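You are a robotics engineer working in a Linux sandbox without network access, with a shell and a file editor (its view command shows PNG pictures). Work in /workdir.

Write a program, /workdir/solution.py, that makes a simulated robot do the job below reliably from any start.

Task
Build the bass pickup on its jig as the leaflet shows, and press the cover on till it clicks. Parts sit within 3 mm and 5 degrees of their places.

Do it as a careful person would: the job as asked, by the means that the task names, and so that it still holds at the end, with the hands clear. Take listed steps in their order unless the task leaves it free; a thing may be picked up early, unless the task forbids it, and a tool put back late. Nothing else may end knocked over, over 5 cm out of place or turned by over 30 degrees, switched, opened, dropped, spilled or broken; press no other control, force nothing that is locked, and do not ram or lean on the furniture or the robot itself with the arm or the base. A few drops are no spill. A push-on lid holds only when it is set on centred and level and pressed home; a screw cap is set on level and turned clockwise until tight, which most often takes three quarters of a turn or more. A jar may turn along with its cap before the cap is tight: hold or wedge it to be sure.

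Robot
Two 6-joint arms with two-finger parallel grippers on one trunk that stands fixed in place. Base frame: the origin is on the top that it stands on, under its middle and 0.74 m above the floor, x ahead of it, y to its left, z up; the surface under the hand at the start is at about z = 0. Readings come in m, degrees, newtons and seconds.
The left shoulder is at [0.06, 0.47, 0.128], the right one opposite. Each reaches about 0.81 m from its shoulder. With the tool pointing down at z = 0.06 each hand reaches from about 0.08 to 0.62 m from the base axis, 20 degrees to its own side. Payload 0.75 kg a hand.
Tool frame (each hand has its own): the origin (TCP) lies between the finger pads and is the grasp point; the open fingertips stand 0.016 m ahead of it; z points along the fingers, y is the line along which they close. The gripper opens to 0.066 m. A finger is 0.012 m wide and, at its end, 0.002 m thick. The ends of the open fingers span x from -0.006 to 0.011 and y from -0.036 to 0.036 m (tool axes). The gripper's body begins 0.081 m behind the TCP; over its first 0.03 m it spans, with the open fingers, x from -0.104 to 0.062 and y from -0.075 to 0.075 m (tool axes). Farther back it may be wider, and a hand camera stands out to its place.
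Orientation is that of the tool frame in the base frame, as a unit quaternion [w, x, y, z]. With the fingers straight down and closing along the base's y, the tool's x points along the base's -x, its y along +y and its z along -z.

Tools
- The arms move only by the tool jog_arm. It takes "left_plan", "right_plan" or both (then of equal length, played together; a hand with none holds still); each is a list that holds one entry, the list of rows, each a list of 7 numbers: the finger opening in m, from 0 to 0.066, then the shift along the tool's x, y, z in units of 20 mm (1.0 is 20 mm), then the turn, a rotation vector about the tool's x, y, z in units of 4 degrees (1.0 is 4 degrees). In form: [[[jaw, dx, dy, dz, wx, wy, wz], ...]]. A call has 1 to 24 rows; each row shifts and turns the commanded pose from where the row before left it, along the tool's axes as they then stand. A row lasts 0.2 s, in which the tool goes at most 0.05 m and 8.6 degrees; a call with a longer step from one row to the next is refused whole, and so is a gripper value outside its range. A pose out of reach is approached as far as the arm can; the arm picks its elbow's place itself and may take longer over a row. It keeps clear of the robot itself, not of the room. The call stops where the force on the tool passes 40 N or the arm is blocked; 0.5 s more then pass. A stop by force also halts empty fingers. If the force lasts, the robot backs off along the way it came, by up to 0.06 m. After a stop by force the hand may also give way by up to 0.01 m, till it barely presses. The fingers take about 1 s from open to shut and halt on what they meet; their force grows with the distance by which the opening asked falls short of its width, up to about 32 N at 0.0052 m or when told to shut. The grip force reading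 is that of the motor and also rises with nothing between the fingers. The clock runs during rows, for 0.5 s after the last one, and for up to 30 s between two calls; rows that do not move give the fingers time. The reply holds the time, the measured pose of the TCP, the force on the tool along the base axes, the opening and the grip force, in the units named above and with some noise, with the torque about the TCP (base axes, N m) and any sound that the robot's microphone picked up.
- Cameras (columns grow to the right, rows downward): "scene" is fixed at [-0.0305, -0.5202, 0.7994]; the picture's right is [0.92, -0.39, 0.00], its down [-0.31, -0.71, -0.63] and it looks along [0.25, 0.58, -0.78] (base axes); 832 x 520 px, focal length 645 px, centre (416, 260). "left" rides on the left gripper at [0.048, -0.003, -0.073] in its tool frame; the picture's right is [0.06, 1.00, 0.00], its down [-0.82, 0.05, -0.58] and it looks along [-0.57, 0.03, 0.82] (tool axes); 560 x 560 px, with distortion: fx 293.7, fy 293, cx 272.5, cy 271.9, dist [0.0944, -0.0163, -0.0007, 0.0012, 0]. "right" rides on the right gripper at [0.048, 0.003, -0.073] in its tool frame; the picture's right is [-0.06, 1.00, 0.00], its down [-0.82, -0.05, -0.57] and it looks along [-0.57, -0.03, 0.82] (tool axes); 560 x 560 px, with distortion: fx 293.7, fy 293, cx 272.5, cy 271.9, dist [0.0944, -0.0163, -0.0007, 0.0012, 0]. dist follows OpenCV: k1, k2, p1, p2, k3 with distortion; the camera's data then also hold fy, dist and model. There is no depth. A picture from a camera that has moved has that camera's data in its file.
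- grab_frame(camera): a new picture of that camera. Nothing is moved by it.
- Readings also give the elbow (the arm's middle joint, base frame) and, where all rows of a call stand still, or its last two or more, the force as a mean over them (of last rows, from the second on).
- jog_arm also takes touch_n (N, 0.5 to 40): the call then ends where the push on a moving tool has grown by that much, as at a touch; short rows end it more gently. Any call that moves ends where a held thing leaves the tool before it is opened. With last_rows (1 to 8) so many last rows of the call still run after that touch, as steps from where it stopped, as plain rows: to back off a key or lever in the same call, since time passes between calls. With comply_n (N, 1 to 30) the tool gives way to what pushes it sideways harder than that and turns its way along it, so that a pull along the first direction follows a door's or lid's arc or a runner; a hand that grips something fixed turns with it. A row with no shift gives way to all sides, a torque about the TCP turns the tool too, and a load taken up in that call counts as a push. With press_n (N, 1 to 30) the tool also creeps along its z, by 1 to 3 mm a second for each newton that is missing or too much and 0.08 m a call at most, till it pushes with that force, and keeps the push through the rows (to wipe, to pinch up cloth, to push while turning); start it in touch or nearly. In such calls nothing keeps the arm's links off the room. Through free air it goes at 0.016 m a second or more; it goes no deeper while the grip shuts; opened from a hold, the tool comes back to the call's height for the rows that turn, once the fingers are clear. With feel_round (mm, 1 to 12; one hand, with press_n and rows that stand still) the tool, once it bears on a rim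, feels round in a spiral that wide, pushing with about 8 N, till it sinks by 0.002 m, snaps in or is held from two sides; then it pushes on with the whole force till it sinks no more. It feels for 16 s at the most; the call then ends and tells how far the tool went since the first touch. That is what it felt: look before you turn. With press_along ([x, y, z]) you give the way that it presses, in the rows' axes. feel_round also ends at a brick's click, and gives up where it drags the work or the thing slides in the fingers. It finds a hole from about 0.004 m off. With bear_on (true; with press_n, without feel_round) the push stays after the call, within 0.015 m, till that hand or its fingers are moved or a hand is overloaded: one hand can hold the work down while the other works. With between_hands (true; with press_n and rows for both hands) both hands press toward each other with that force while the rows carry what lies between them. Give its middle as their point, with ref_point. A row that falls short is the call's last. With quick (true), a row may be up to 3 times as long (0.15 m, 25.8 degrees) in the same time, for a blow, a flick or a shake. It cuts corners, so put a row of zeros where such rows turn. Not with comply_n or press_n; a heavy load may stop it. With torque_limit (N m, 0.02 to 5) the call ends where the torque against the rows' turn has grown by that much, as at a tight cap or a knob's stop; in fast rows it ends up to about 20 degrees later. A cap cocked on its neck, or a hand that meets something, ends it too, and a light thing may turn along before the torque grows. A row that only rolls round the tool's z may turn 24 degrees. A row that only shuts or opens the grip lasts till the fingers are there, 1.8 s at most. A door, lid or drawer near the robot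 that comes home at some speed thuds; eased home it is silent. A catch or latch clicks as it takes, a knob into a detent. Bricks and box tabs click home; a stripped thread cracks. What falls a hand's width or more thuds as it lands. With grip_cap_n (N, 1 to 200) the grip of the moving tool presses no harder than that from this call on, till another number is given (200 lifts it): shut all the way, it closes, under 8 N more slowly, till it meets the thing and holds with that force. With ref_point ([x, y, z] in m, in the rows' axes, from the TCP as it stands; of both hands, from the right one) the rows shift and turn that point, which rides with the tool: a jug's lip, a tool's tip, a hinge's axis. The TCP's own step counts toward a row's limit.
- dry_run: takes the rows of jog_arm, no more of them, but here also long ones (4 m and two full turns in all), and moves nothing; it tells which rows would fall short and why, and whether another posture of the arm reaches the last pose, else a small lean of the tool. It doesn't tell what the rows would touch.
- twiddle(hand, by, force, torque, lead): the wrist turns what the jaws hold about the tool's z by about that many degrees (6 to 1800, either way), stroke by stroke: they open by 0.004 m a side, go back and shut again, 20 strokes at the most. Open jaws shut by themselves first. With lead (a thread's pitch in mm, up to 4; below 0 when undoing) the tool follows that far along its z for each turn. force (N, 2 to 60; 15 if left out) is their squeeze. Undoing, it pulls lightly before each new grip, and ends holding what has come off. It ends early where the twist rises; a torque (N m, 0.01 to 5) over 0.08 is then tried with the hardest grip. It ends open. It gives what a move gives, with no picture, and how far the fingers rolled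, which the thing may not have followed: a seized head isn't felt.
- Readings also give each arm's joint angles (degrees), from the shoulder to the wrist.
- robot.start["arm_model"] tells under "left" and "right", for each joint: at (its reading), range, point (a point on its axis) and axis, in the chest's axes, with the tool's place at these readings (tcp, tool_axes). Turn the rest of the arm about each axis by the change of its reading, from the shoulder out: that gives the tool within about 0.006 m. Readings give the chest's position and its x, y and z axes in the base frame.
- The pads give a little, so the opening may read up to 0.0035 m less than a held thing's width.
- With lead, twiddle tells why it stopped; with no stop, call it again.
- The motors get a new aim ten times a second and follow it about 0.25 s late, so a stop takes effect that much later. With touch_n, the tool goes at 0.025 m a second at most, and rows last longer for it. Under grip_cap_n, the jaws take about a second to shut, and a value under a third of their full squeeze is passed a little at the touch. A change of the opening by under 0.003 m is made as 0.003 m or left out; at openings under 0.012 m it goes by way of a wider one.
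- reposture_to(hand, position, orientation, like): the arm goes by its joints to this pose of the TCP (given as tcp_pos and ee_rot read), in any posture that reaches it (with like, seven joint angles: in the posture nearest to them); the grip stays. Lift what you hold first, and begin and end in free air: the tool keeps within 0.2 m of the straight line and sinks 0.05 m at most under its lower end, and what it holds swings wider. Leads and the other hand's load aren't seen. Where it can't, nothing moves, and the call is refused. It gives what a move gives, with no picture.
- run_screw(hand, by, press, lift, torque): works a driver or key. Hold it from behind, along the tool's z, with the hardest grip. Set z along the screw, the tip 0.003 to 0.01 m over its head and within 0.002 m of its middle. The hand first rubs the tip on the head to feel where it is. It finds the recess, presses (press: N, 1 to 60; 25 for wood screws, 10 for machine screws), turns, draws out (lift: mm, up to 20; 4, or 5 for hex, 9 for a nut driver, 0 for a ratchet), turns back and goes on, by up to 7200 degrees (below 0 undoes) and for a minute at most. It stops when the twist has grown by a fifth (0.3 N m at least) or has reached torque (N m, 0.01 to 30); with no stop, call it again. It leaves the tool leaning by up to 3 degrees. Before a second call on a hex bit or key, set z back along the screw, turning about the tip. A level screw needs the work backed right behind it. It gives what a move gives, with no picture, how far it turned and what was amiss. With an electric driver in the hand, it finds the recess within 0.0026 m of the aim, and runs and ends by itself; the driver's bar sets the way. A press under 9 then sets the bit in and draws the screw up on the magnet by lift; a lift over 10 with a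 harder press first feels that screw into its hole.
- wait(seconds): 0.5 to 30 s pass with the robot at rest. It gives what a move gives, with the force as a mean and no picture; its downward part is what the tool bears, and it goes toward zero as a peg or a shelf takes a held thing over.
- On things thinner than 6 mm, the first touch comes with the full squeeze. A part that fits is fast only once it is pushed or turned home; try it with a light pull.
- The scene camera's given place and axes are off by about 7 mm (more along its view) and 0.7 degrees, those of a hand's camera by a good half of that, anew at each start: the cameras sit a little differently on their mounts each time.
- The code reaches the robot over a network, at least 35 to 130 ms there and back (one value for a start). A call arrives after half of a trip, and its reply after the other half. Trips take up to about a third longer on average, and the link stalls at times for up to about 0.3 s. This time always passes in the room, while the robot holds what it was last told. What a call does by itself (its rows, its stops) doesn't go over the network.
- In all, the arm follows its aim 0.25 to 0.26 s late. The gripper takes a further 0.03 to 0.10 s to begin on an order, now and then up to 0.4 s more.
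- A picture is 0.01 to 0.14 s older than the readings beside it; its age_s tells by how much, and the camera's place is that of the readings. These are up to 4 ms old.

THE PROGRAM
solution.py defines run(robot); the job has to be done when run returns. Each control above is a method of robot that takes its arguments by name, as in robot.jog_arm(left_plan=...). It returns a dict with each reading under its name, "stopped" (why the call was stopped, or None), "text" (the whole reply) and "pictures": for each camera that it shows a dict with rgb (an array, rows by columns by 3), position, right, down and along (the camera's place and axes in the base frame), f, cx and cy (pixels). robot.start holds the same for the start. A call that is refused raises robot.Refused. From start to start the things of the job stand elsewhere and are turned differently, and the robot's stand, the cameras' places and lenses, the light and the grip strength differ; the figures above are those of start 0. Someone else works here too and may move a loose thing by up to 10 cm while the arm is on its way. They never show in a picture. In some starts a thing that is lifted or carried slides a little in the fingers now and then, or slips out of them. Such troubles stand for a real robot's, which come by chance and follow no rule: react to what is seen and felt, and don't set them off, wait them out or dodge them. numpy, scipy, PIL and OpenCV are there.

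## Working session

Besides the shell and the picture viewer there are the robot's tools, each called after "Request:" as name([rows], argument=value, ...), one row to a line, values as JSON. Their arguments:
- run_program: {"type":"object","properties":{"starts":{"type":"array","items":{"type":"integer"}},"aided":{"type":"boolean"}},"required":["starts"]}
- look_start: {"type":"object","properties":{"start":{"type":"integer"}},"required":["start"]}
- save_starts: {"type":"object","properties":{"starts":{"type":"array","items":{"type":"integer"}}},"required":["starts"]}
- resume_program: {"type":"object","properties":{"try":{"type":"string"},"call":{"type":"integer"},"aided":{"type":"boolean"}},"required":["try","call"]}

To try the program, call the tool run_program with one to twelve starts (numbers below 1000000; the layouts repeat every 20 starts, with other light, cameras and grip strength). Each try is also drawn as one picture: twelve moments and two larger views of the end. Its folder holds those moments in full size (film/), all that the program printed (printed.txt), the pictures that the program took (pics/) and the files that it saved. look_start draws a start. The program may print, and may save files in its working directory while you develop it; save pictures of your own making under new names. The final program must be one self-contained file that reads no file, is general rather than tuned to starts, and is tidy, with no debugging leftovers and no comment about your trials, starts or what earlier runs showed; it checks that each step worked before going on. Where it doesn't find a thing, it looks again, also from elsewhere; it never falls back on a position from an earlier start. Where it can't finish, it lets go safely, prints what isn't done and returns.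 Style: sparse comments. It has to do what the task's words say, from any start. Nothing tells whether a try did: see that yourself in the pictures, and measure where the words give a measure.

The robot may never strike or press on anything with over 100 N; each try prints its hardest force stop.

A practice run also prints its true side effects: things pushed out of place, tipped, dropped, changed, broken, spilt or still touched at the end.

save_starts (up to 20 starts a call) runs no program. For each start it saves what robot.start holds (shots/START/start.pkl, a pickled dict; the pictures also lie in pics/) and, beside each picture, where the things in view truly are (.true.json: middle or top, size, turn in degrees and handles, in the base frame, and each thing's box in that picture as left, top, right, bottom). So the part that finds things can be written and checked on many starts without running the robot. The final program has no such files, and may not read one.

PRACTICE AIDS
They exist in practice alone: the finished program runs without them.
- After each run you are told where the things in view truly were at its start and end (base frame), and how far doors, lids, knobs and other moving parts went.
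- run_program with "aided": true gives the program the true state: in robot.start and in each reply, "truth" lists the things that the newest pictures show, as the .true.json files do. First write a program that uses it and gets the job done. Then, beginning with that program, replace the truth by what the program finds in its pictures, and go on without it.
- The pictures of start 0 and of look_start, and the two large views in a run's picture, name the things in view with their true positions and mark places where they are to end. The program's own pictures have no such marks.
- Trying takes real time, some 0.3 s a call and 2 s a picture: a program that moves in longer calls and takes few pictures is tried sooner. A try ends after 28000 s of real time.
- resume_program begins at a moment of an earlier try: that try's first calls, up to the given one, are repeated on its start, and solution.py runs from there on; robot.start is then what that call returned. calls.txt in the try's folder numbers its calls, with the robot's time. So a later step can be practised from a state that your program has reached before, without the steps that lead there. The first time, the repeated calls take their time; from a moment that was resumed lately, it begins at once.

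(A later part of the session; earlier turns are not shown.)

View /tmp/seq223.png

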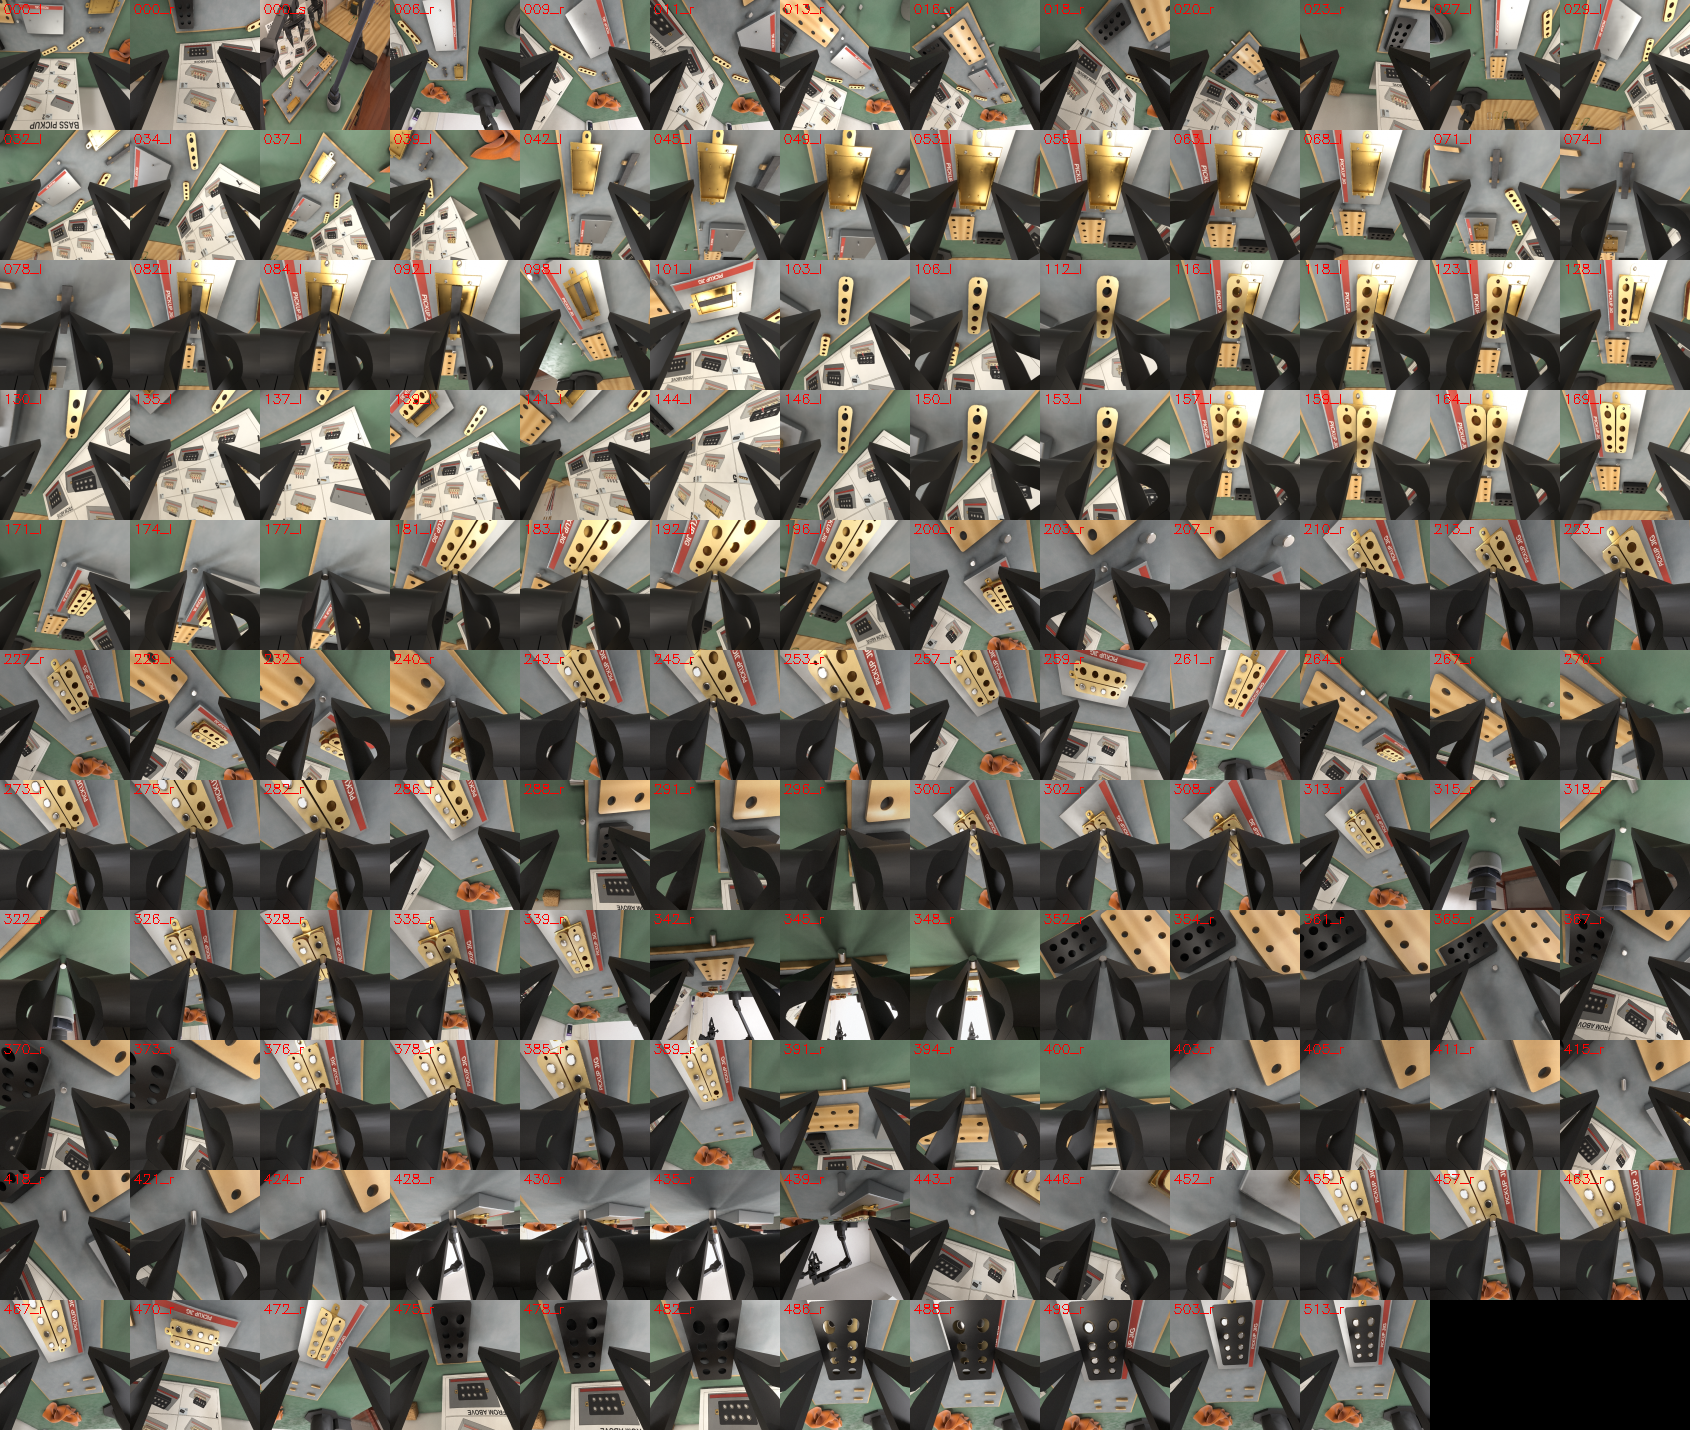

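View /tmp/seq225.png

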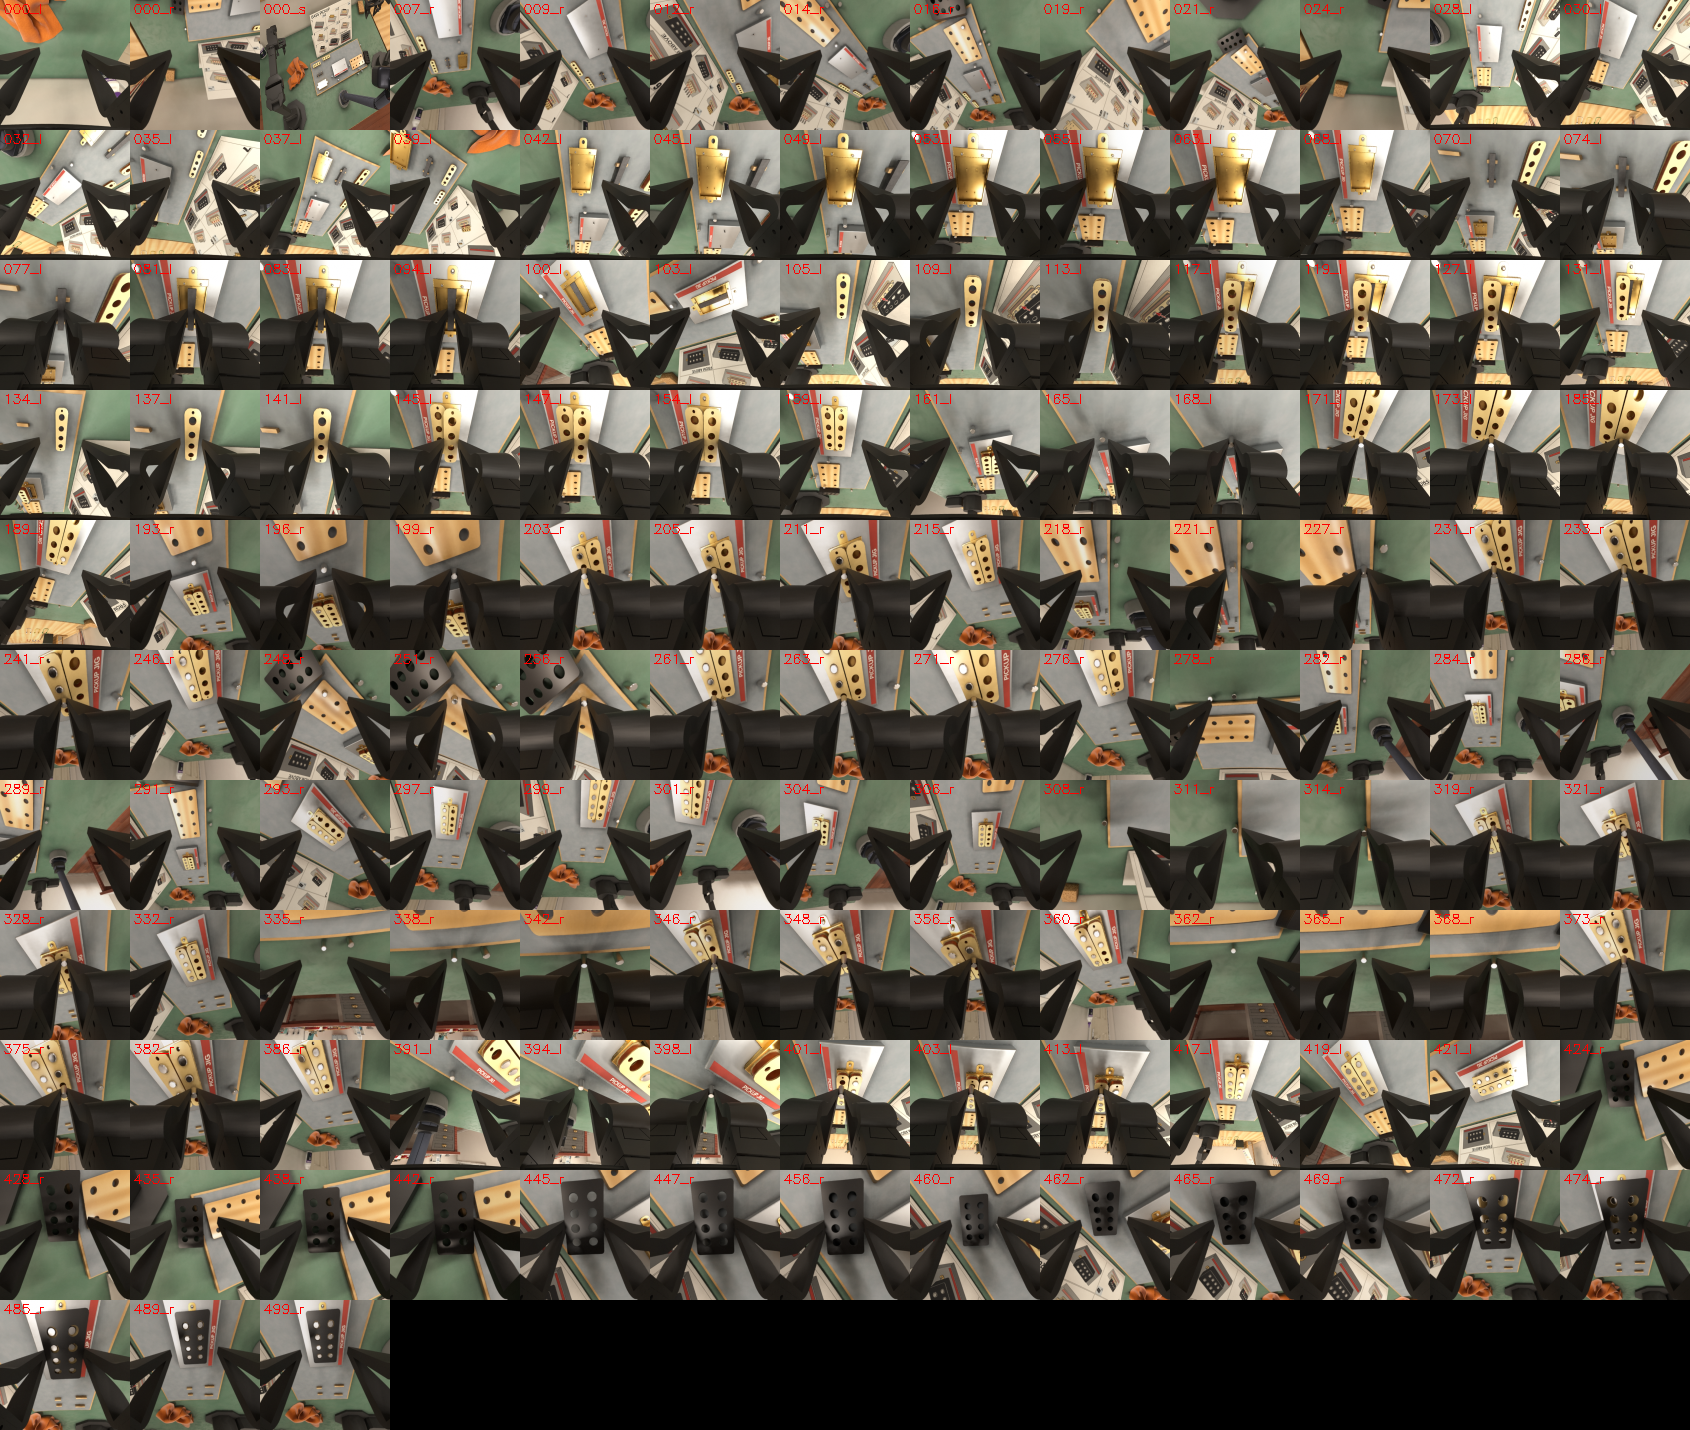

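View /tmp/seq226.png

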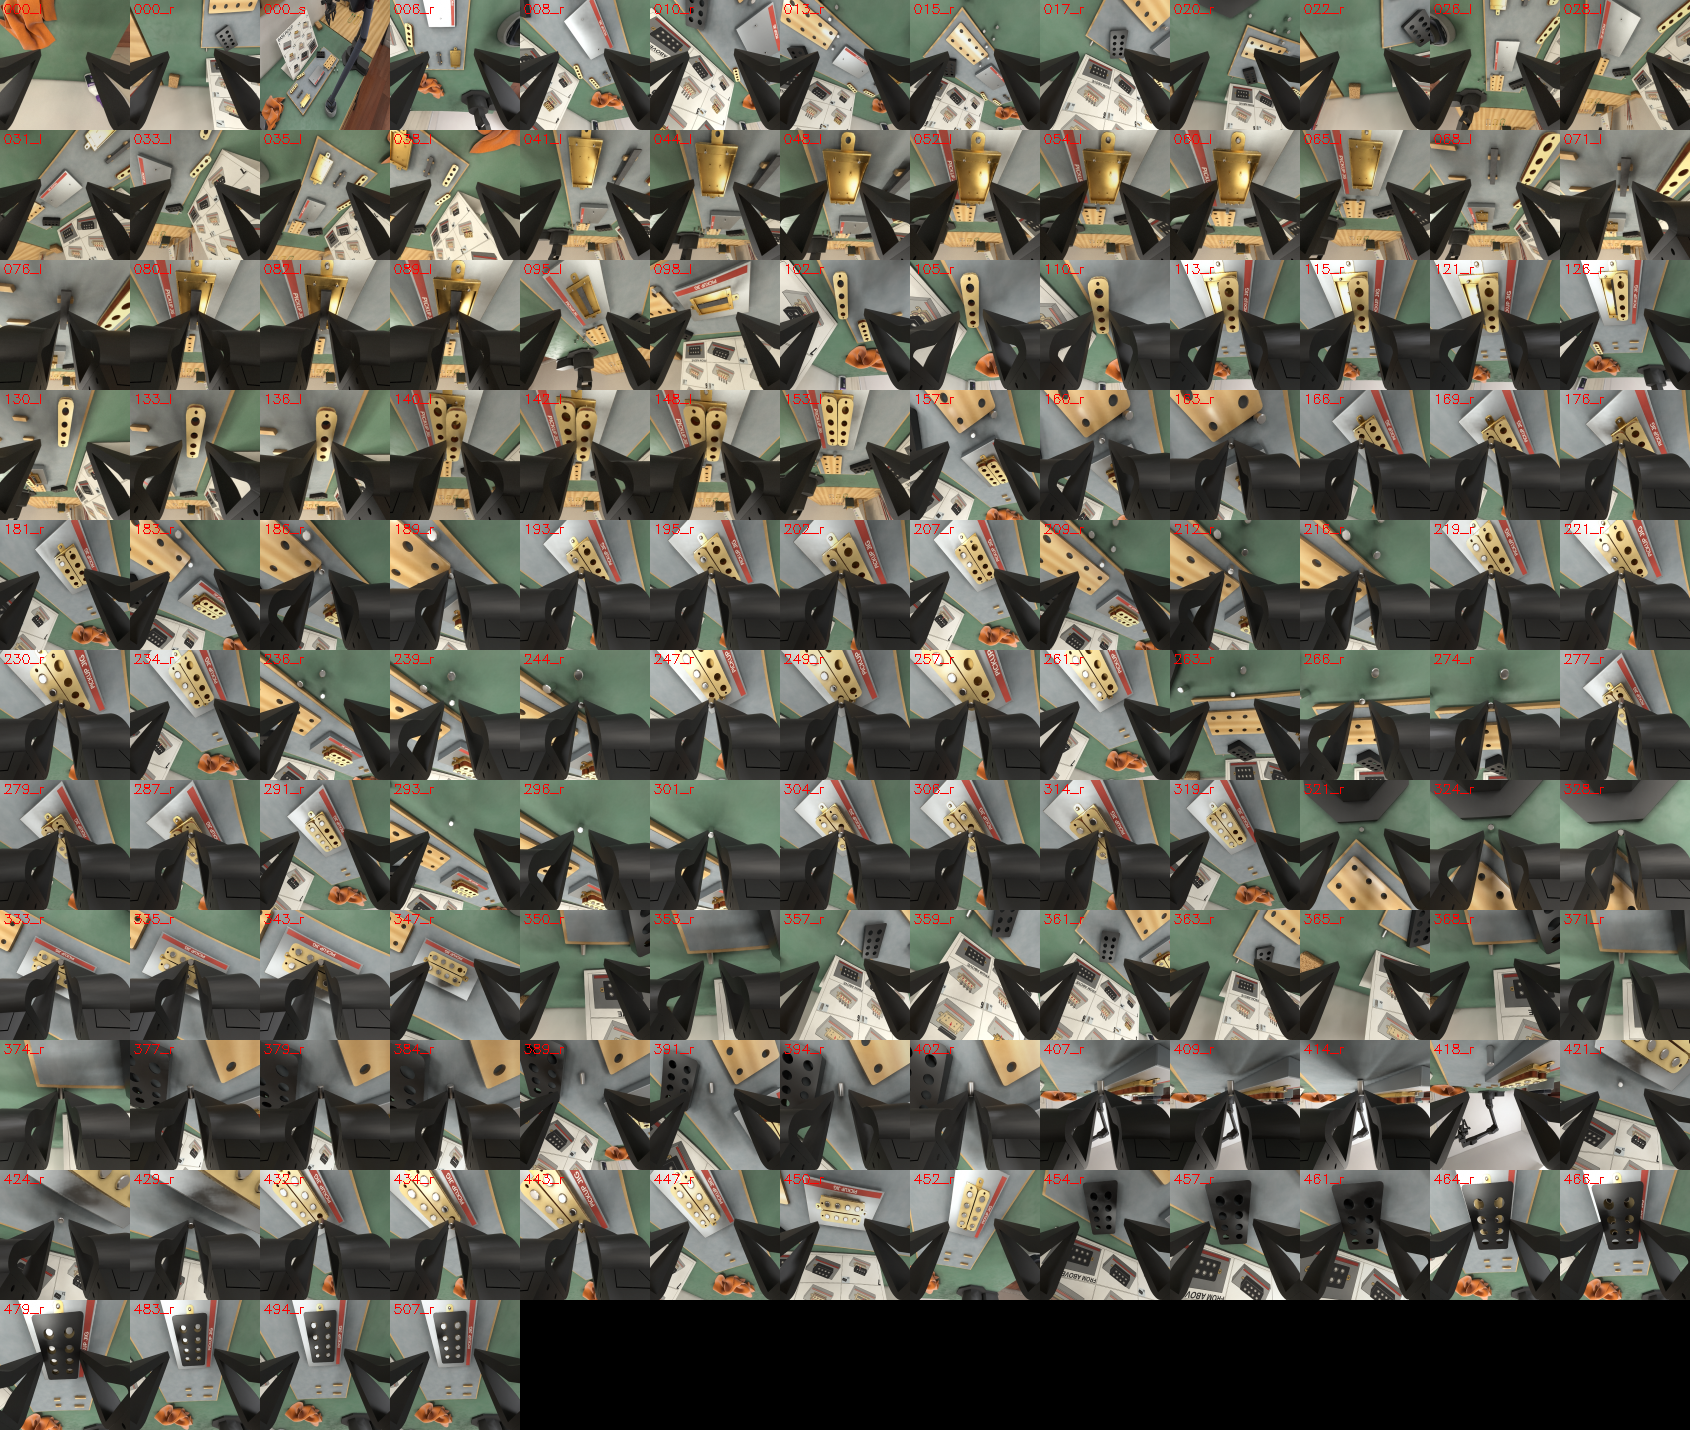

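View /tmp/seq227.png

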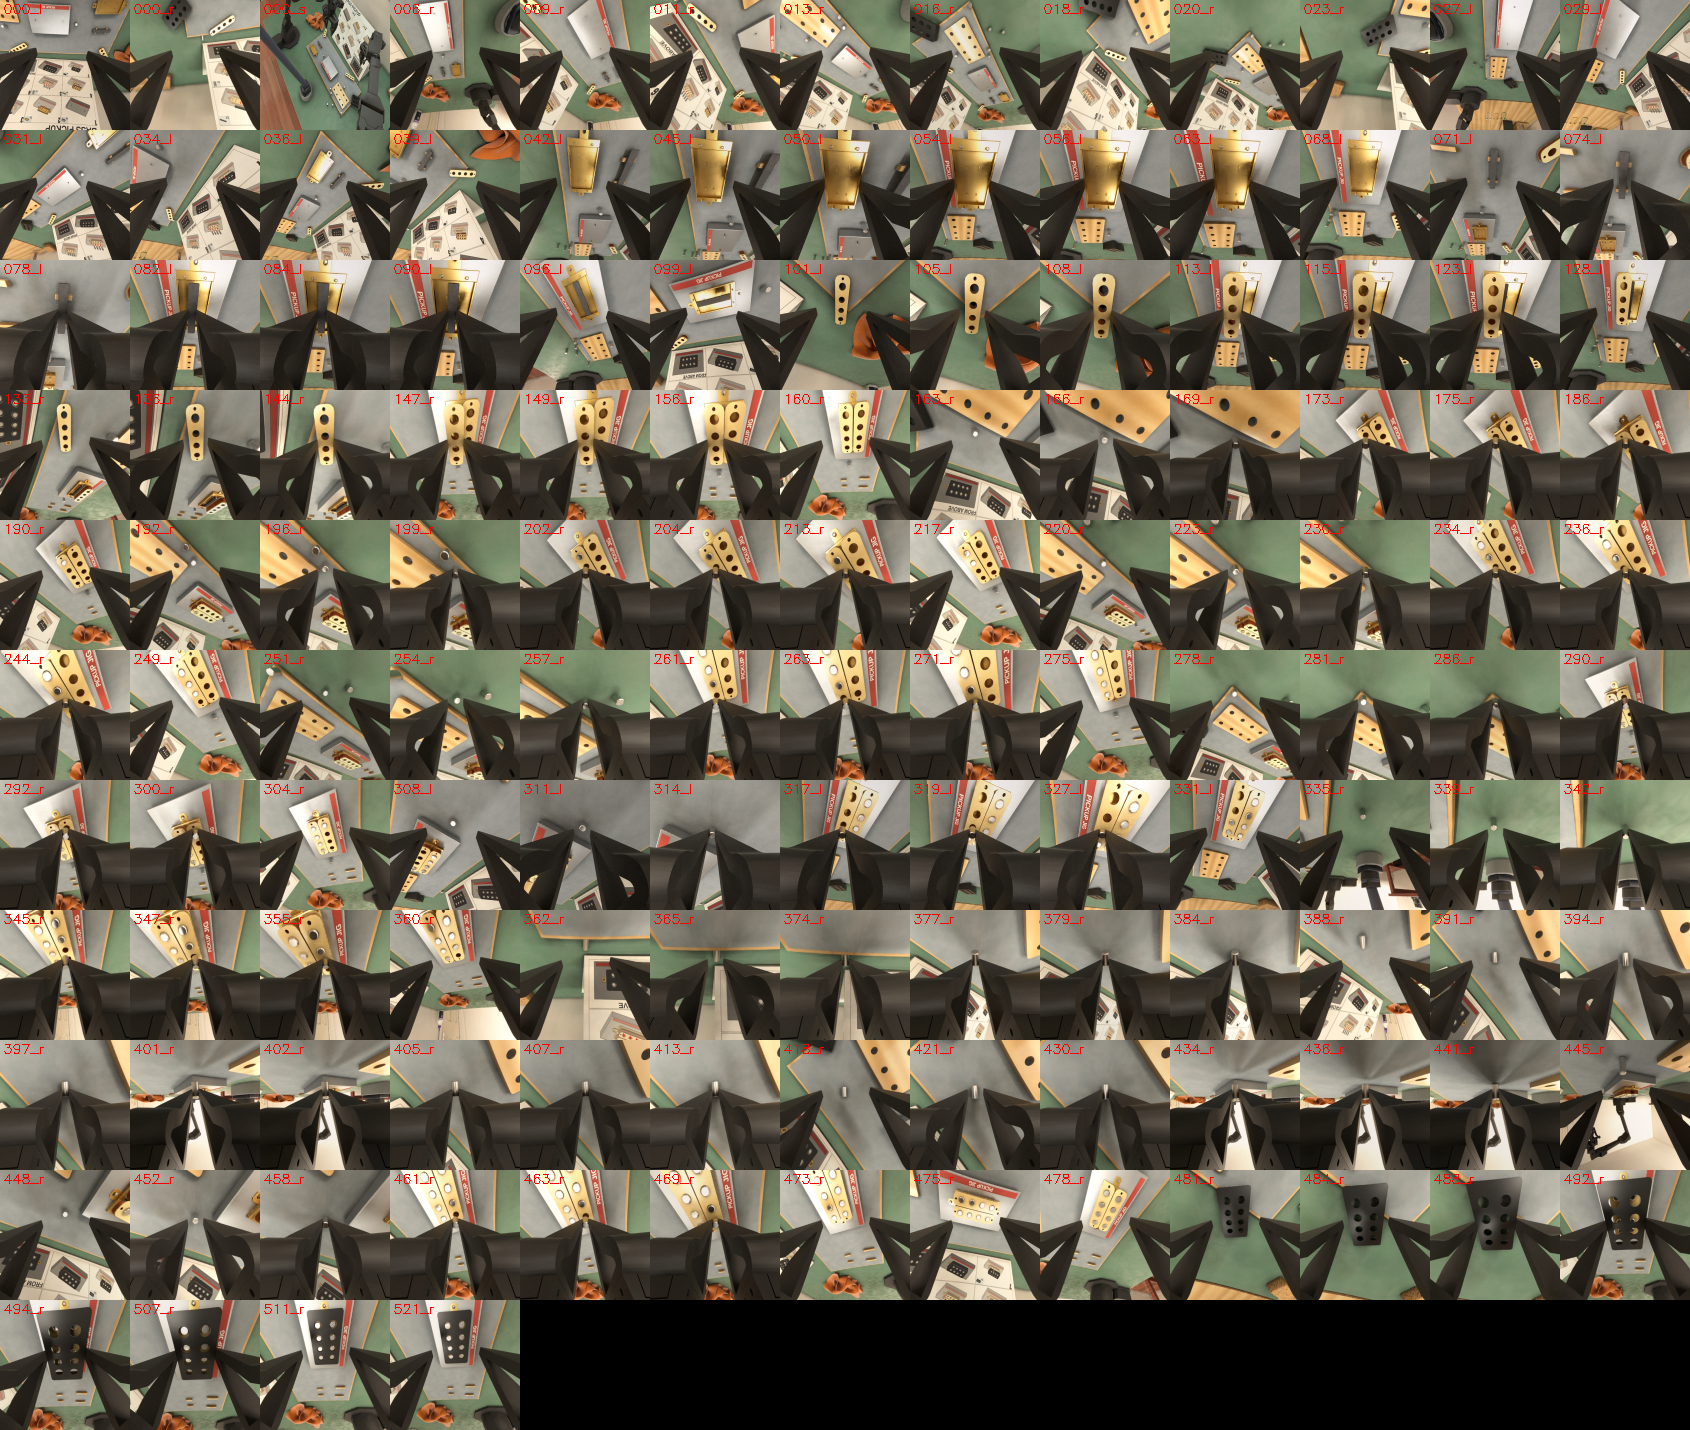

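View /tmp/seq229.png

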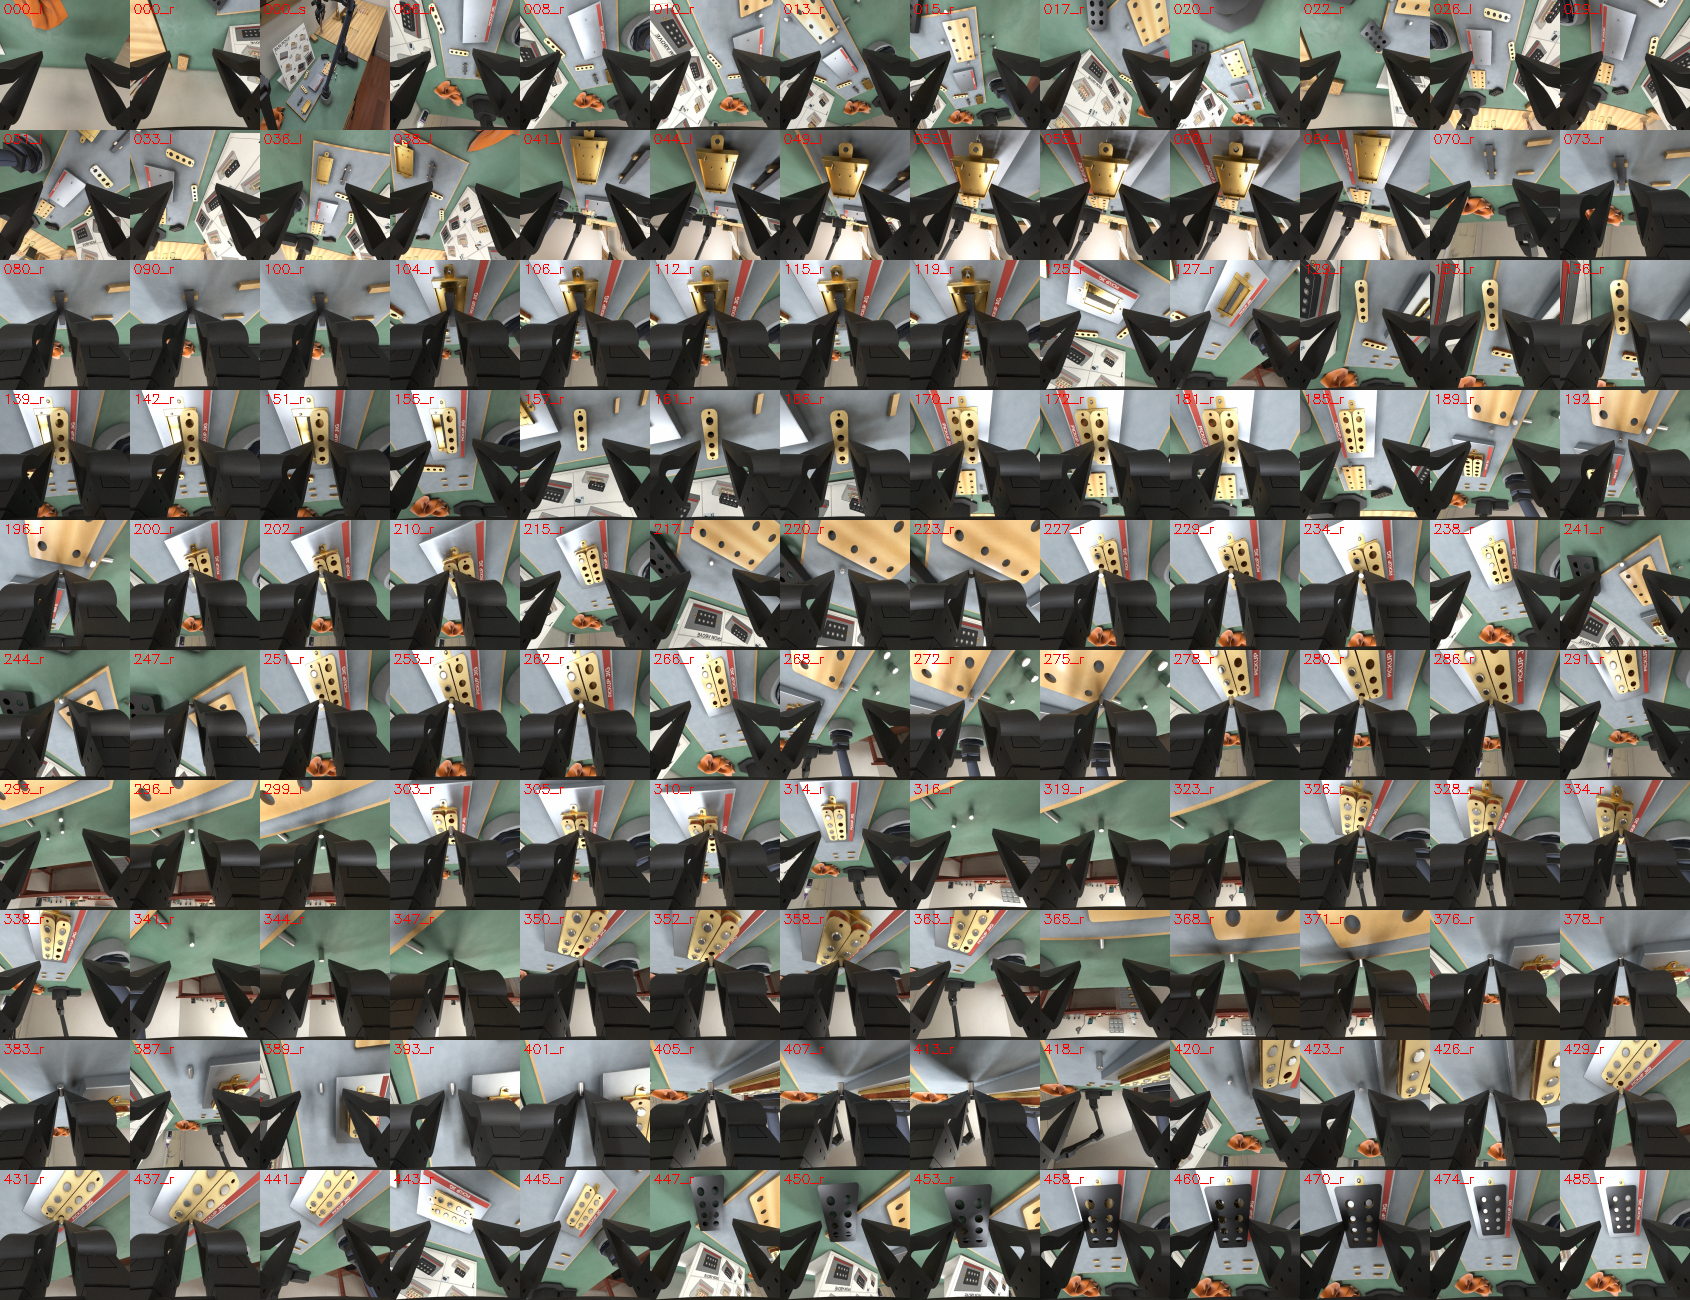

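View /tmp/seq219.png

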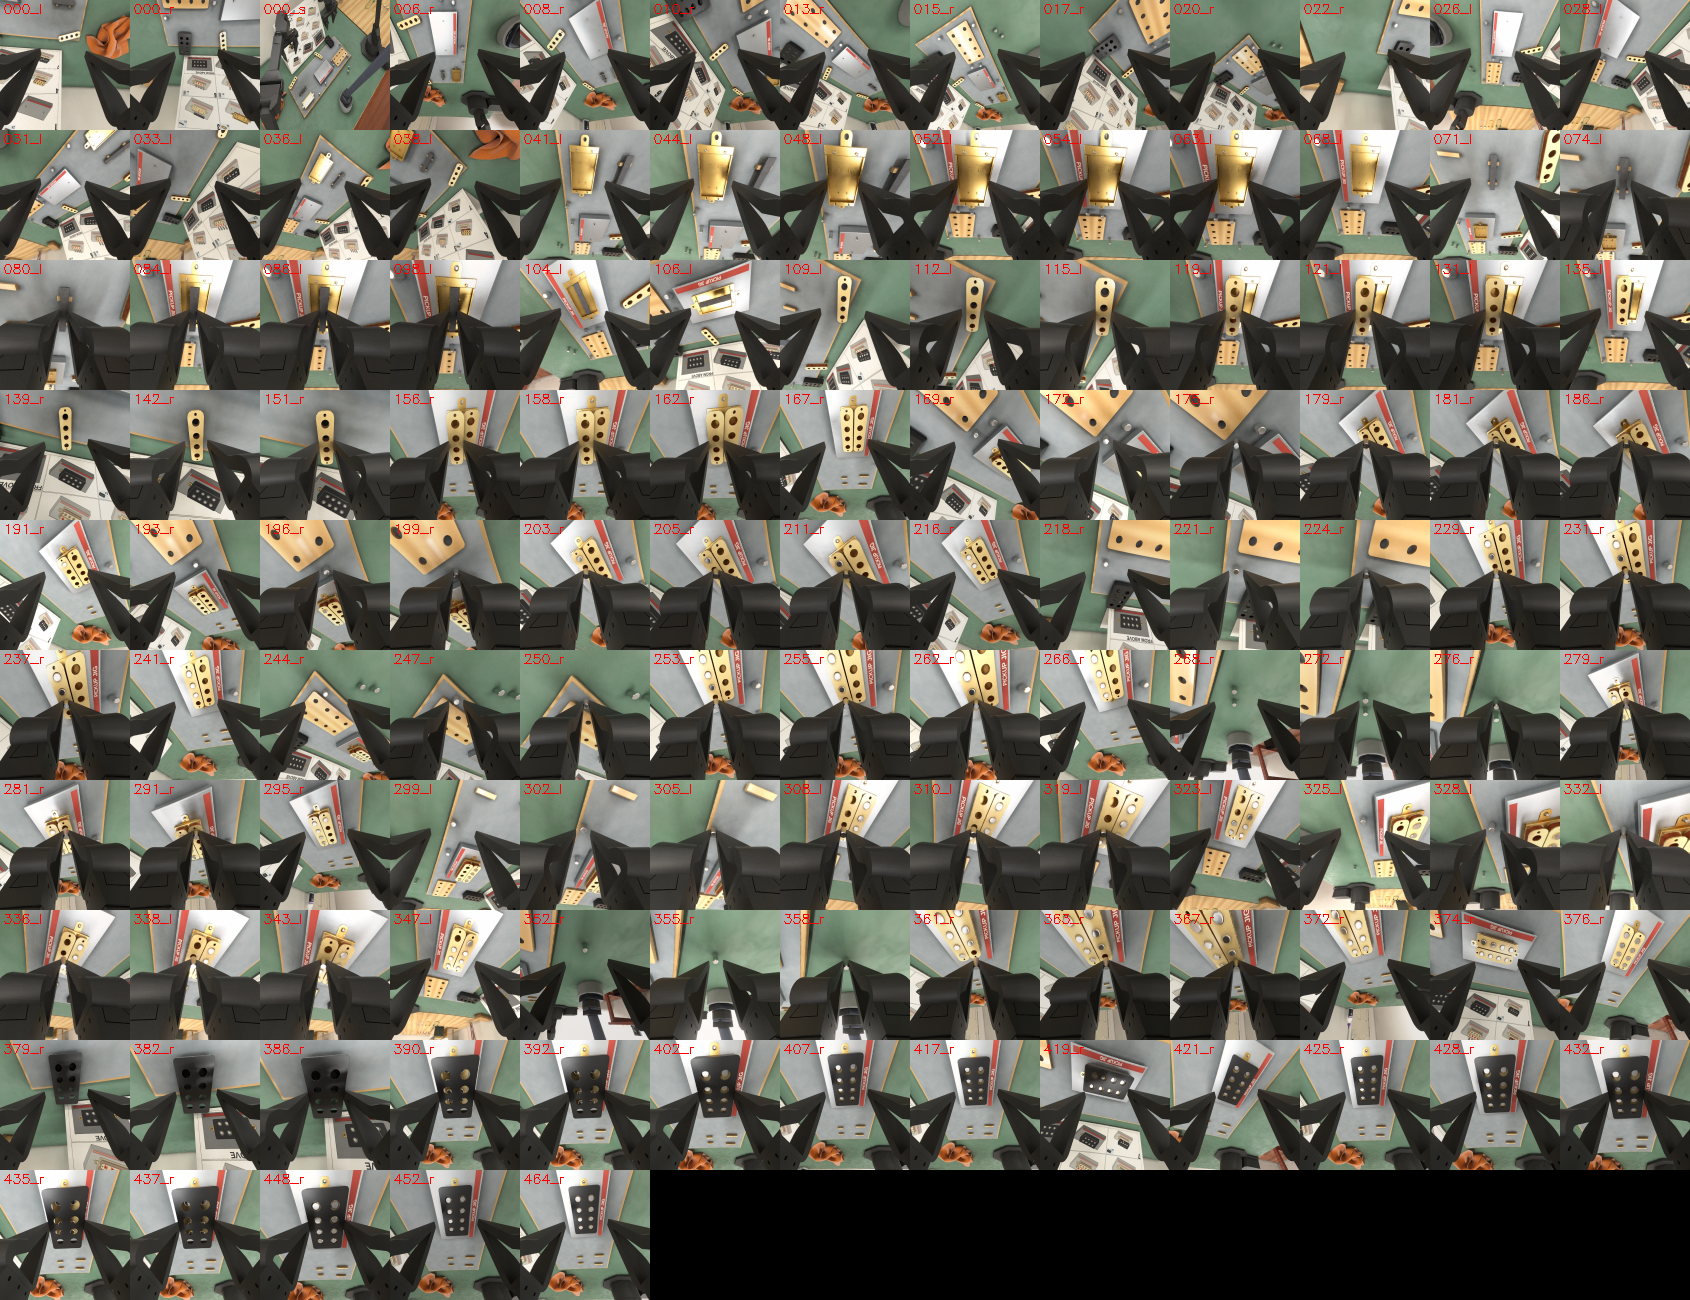

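View /tmp/seq217.png

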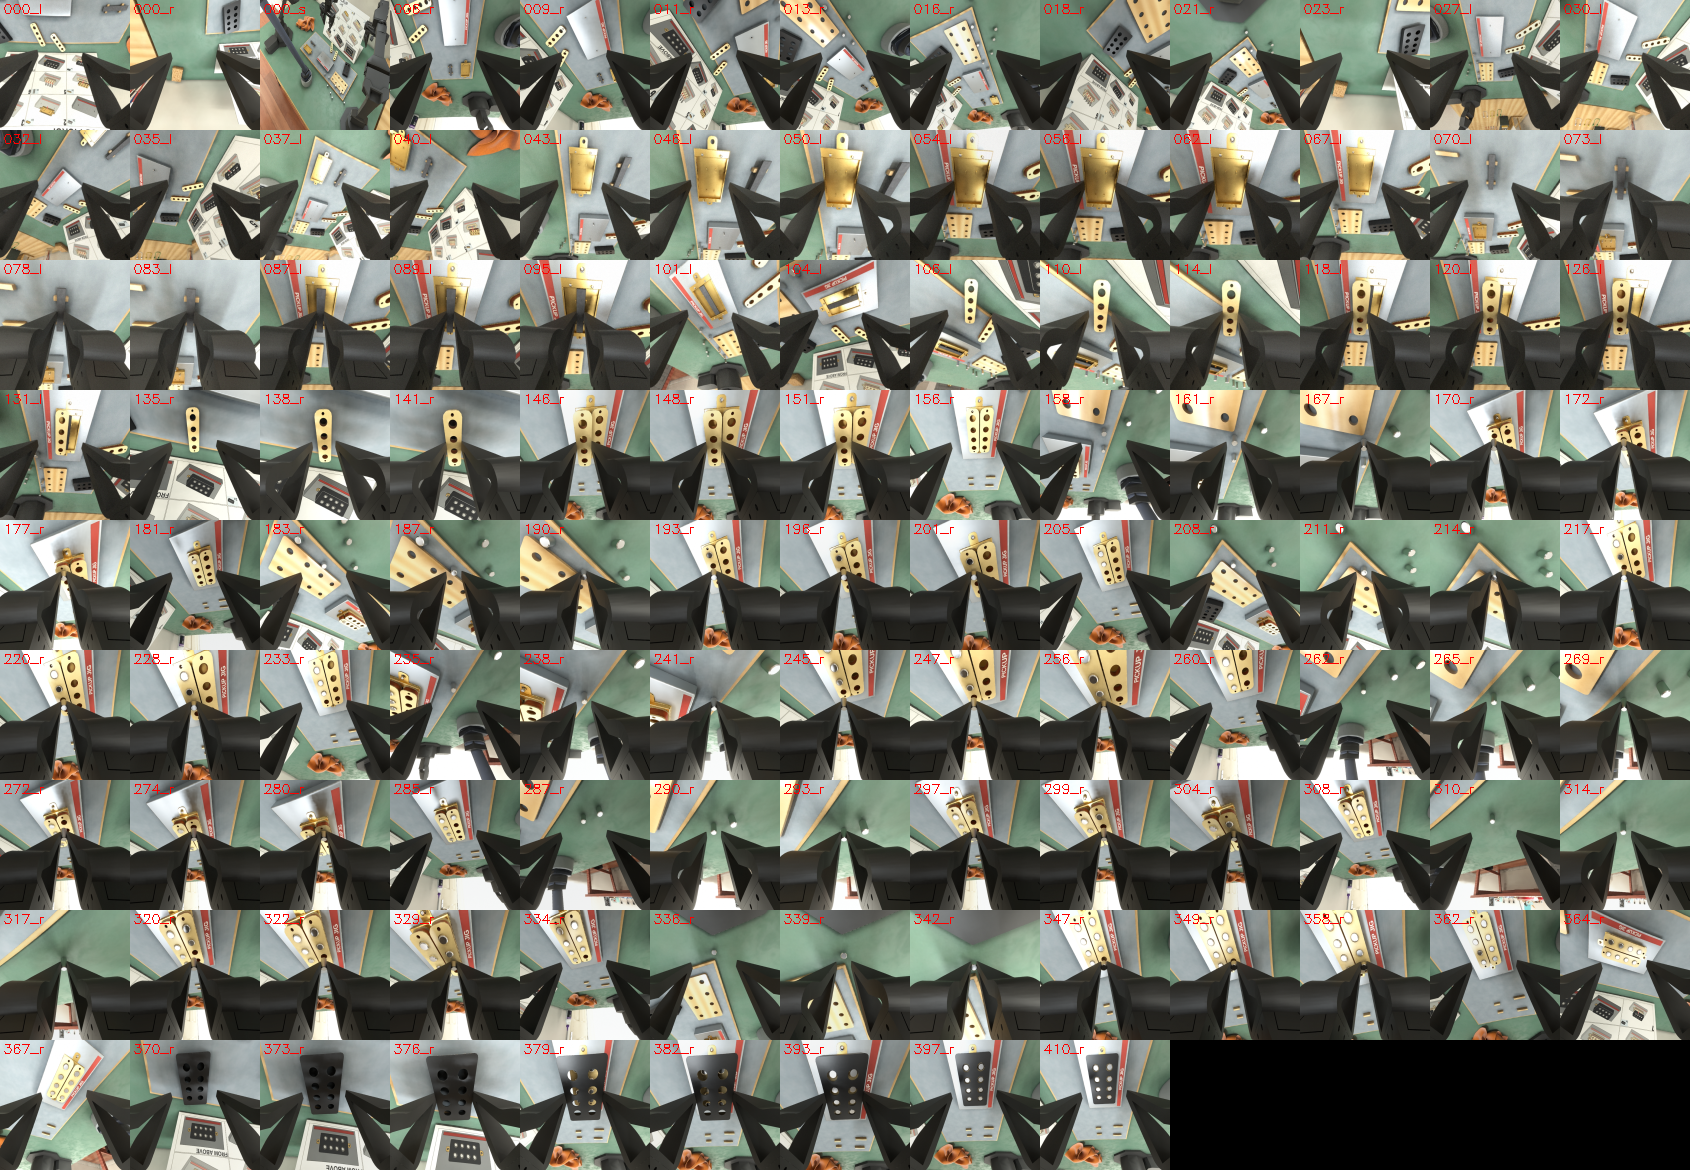

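View /tmp/seq220.png

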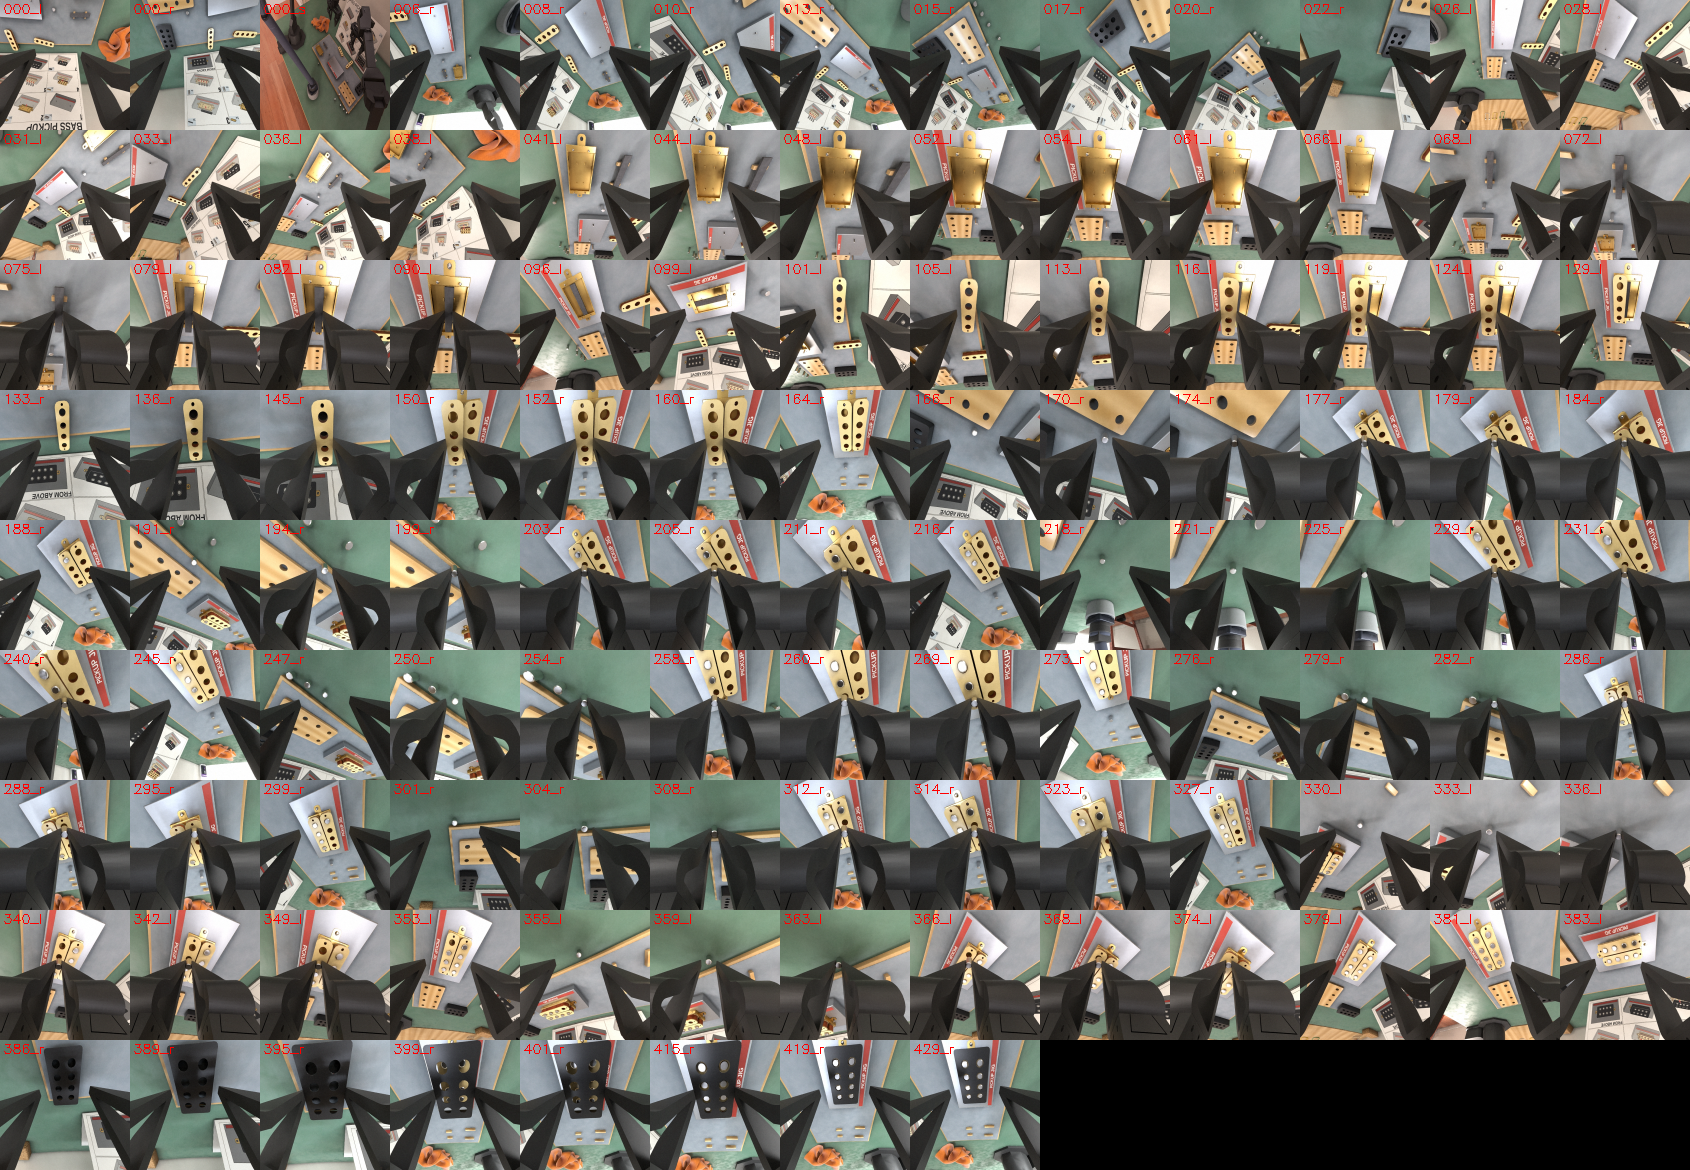

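```bash
cd /workdir && for d in runs/046_start*; do cmp -s solution.py $d/solution.py && echo -n "same " || echo -n "DIFF "; done; echo; grep -nE '^\s*(import|from) ' solution.py; grep -nE '\bopen\(|imread|imwrite|pickle|np\.load|truth|dbg' solution.py; python3 -m py_compile solution.py && echo compiles
```

```text
same same same same same same same same same same same same 
1:import copy
2:import itertools
4:import cv2
5:import numpy as np
6:from scipy.spatial.transform import Rotation
compiles
```

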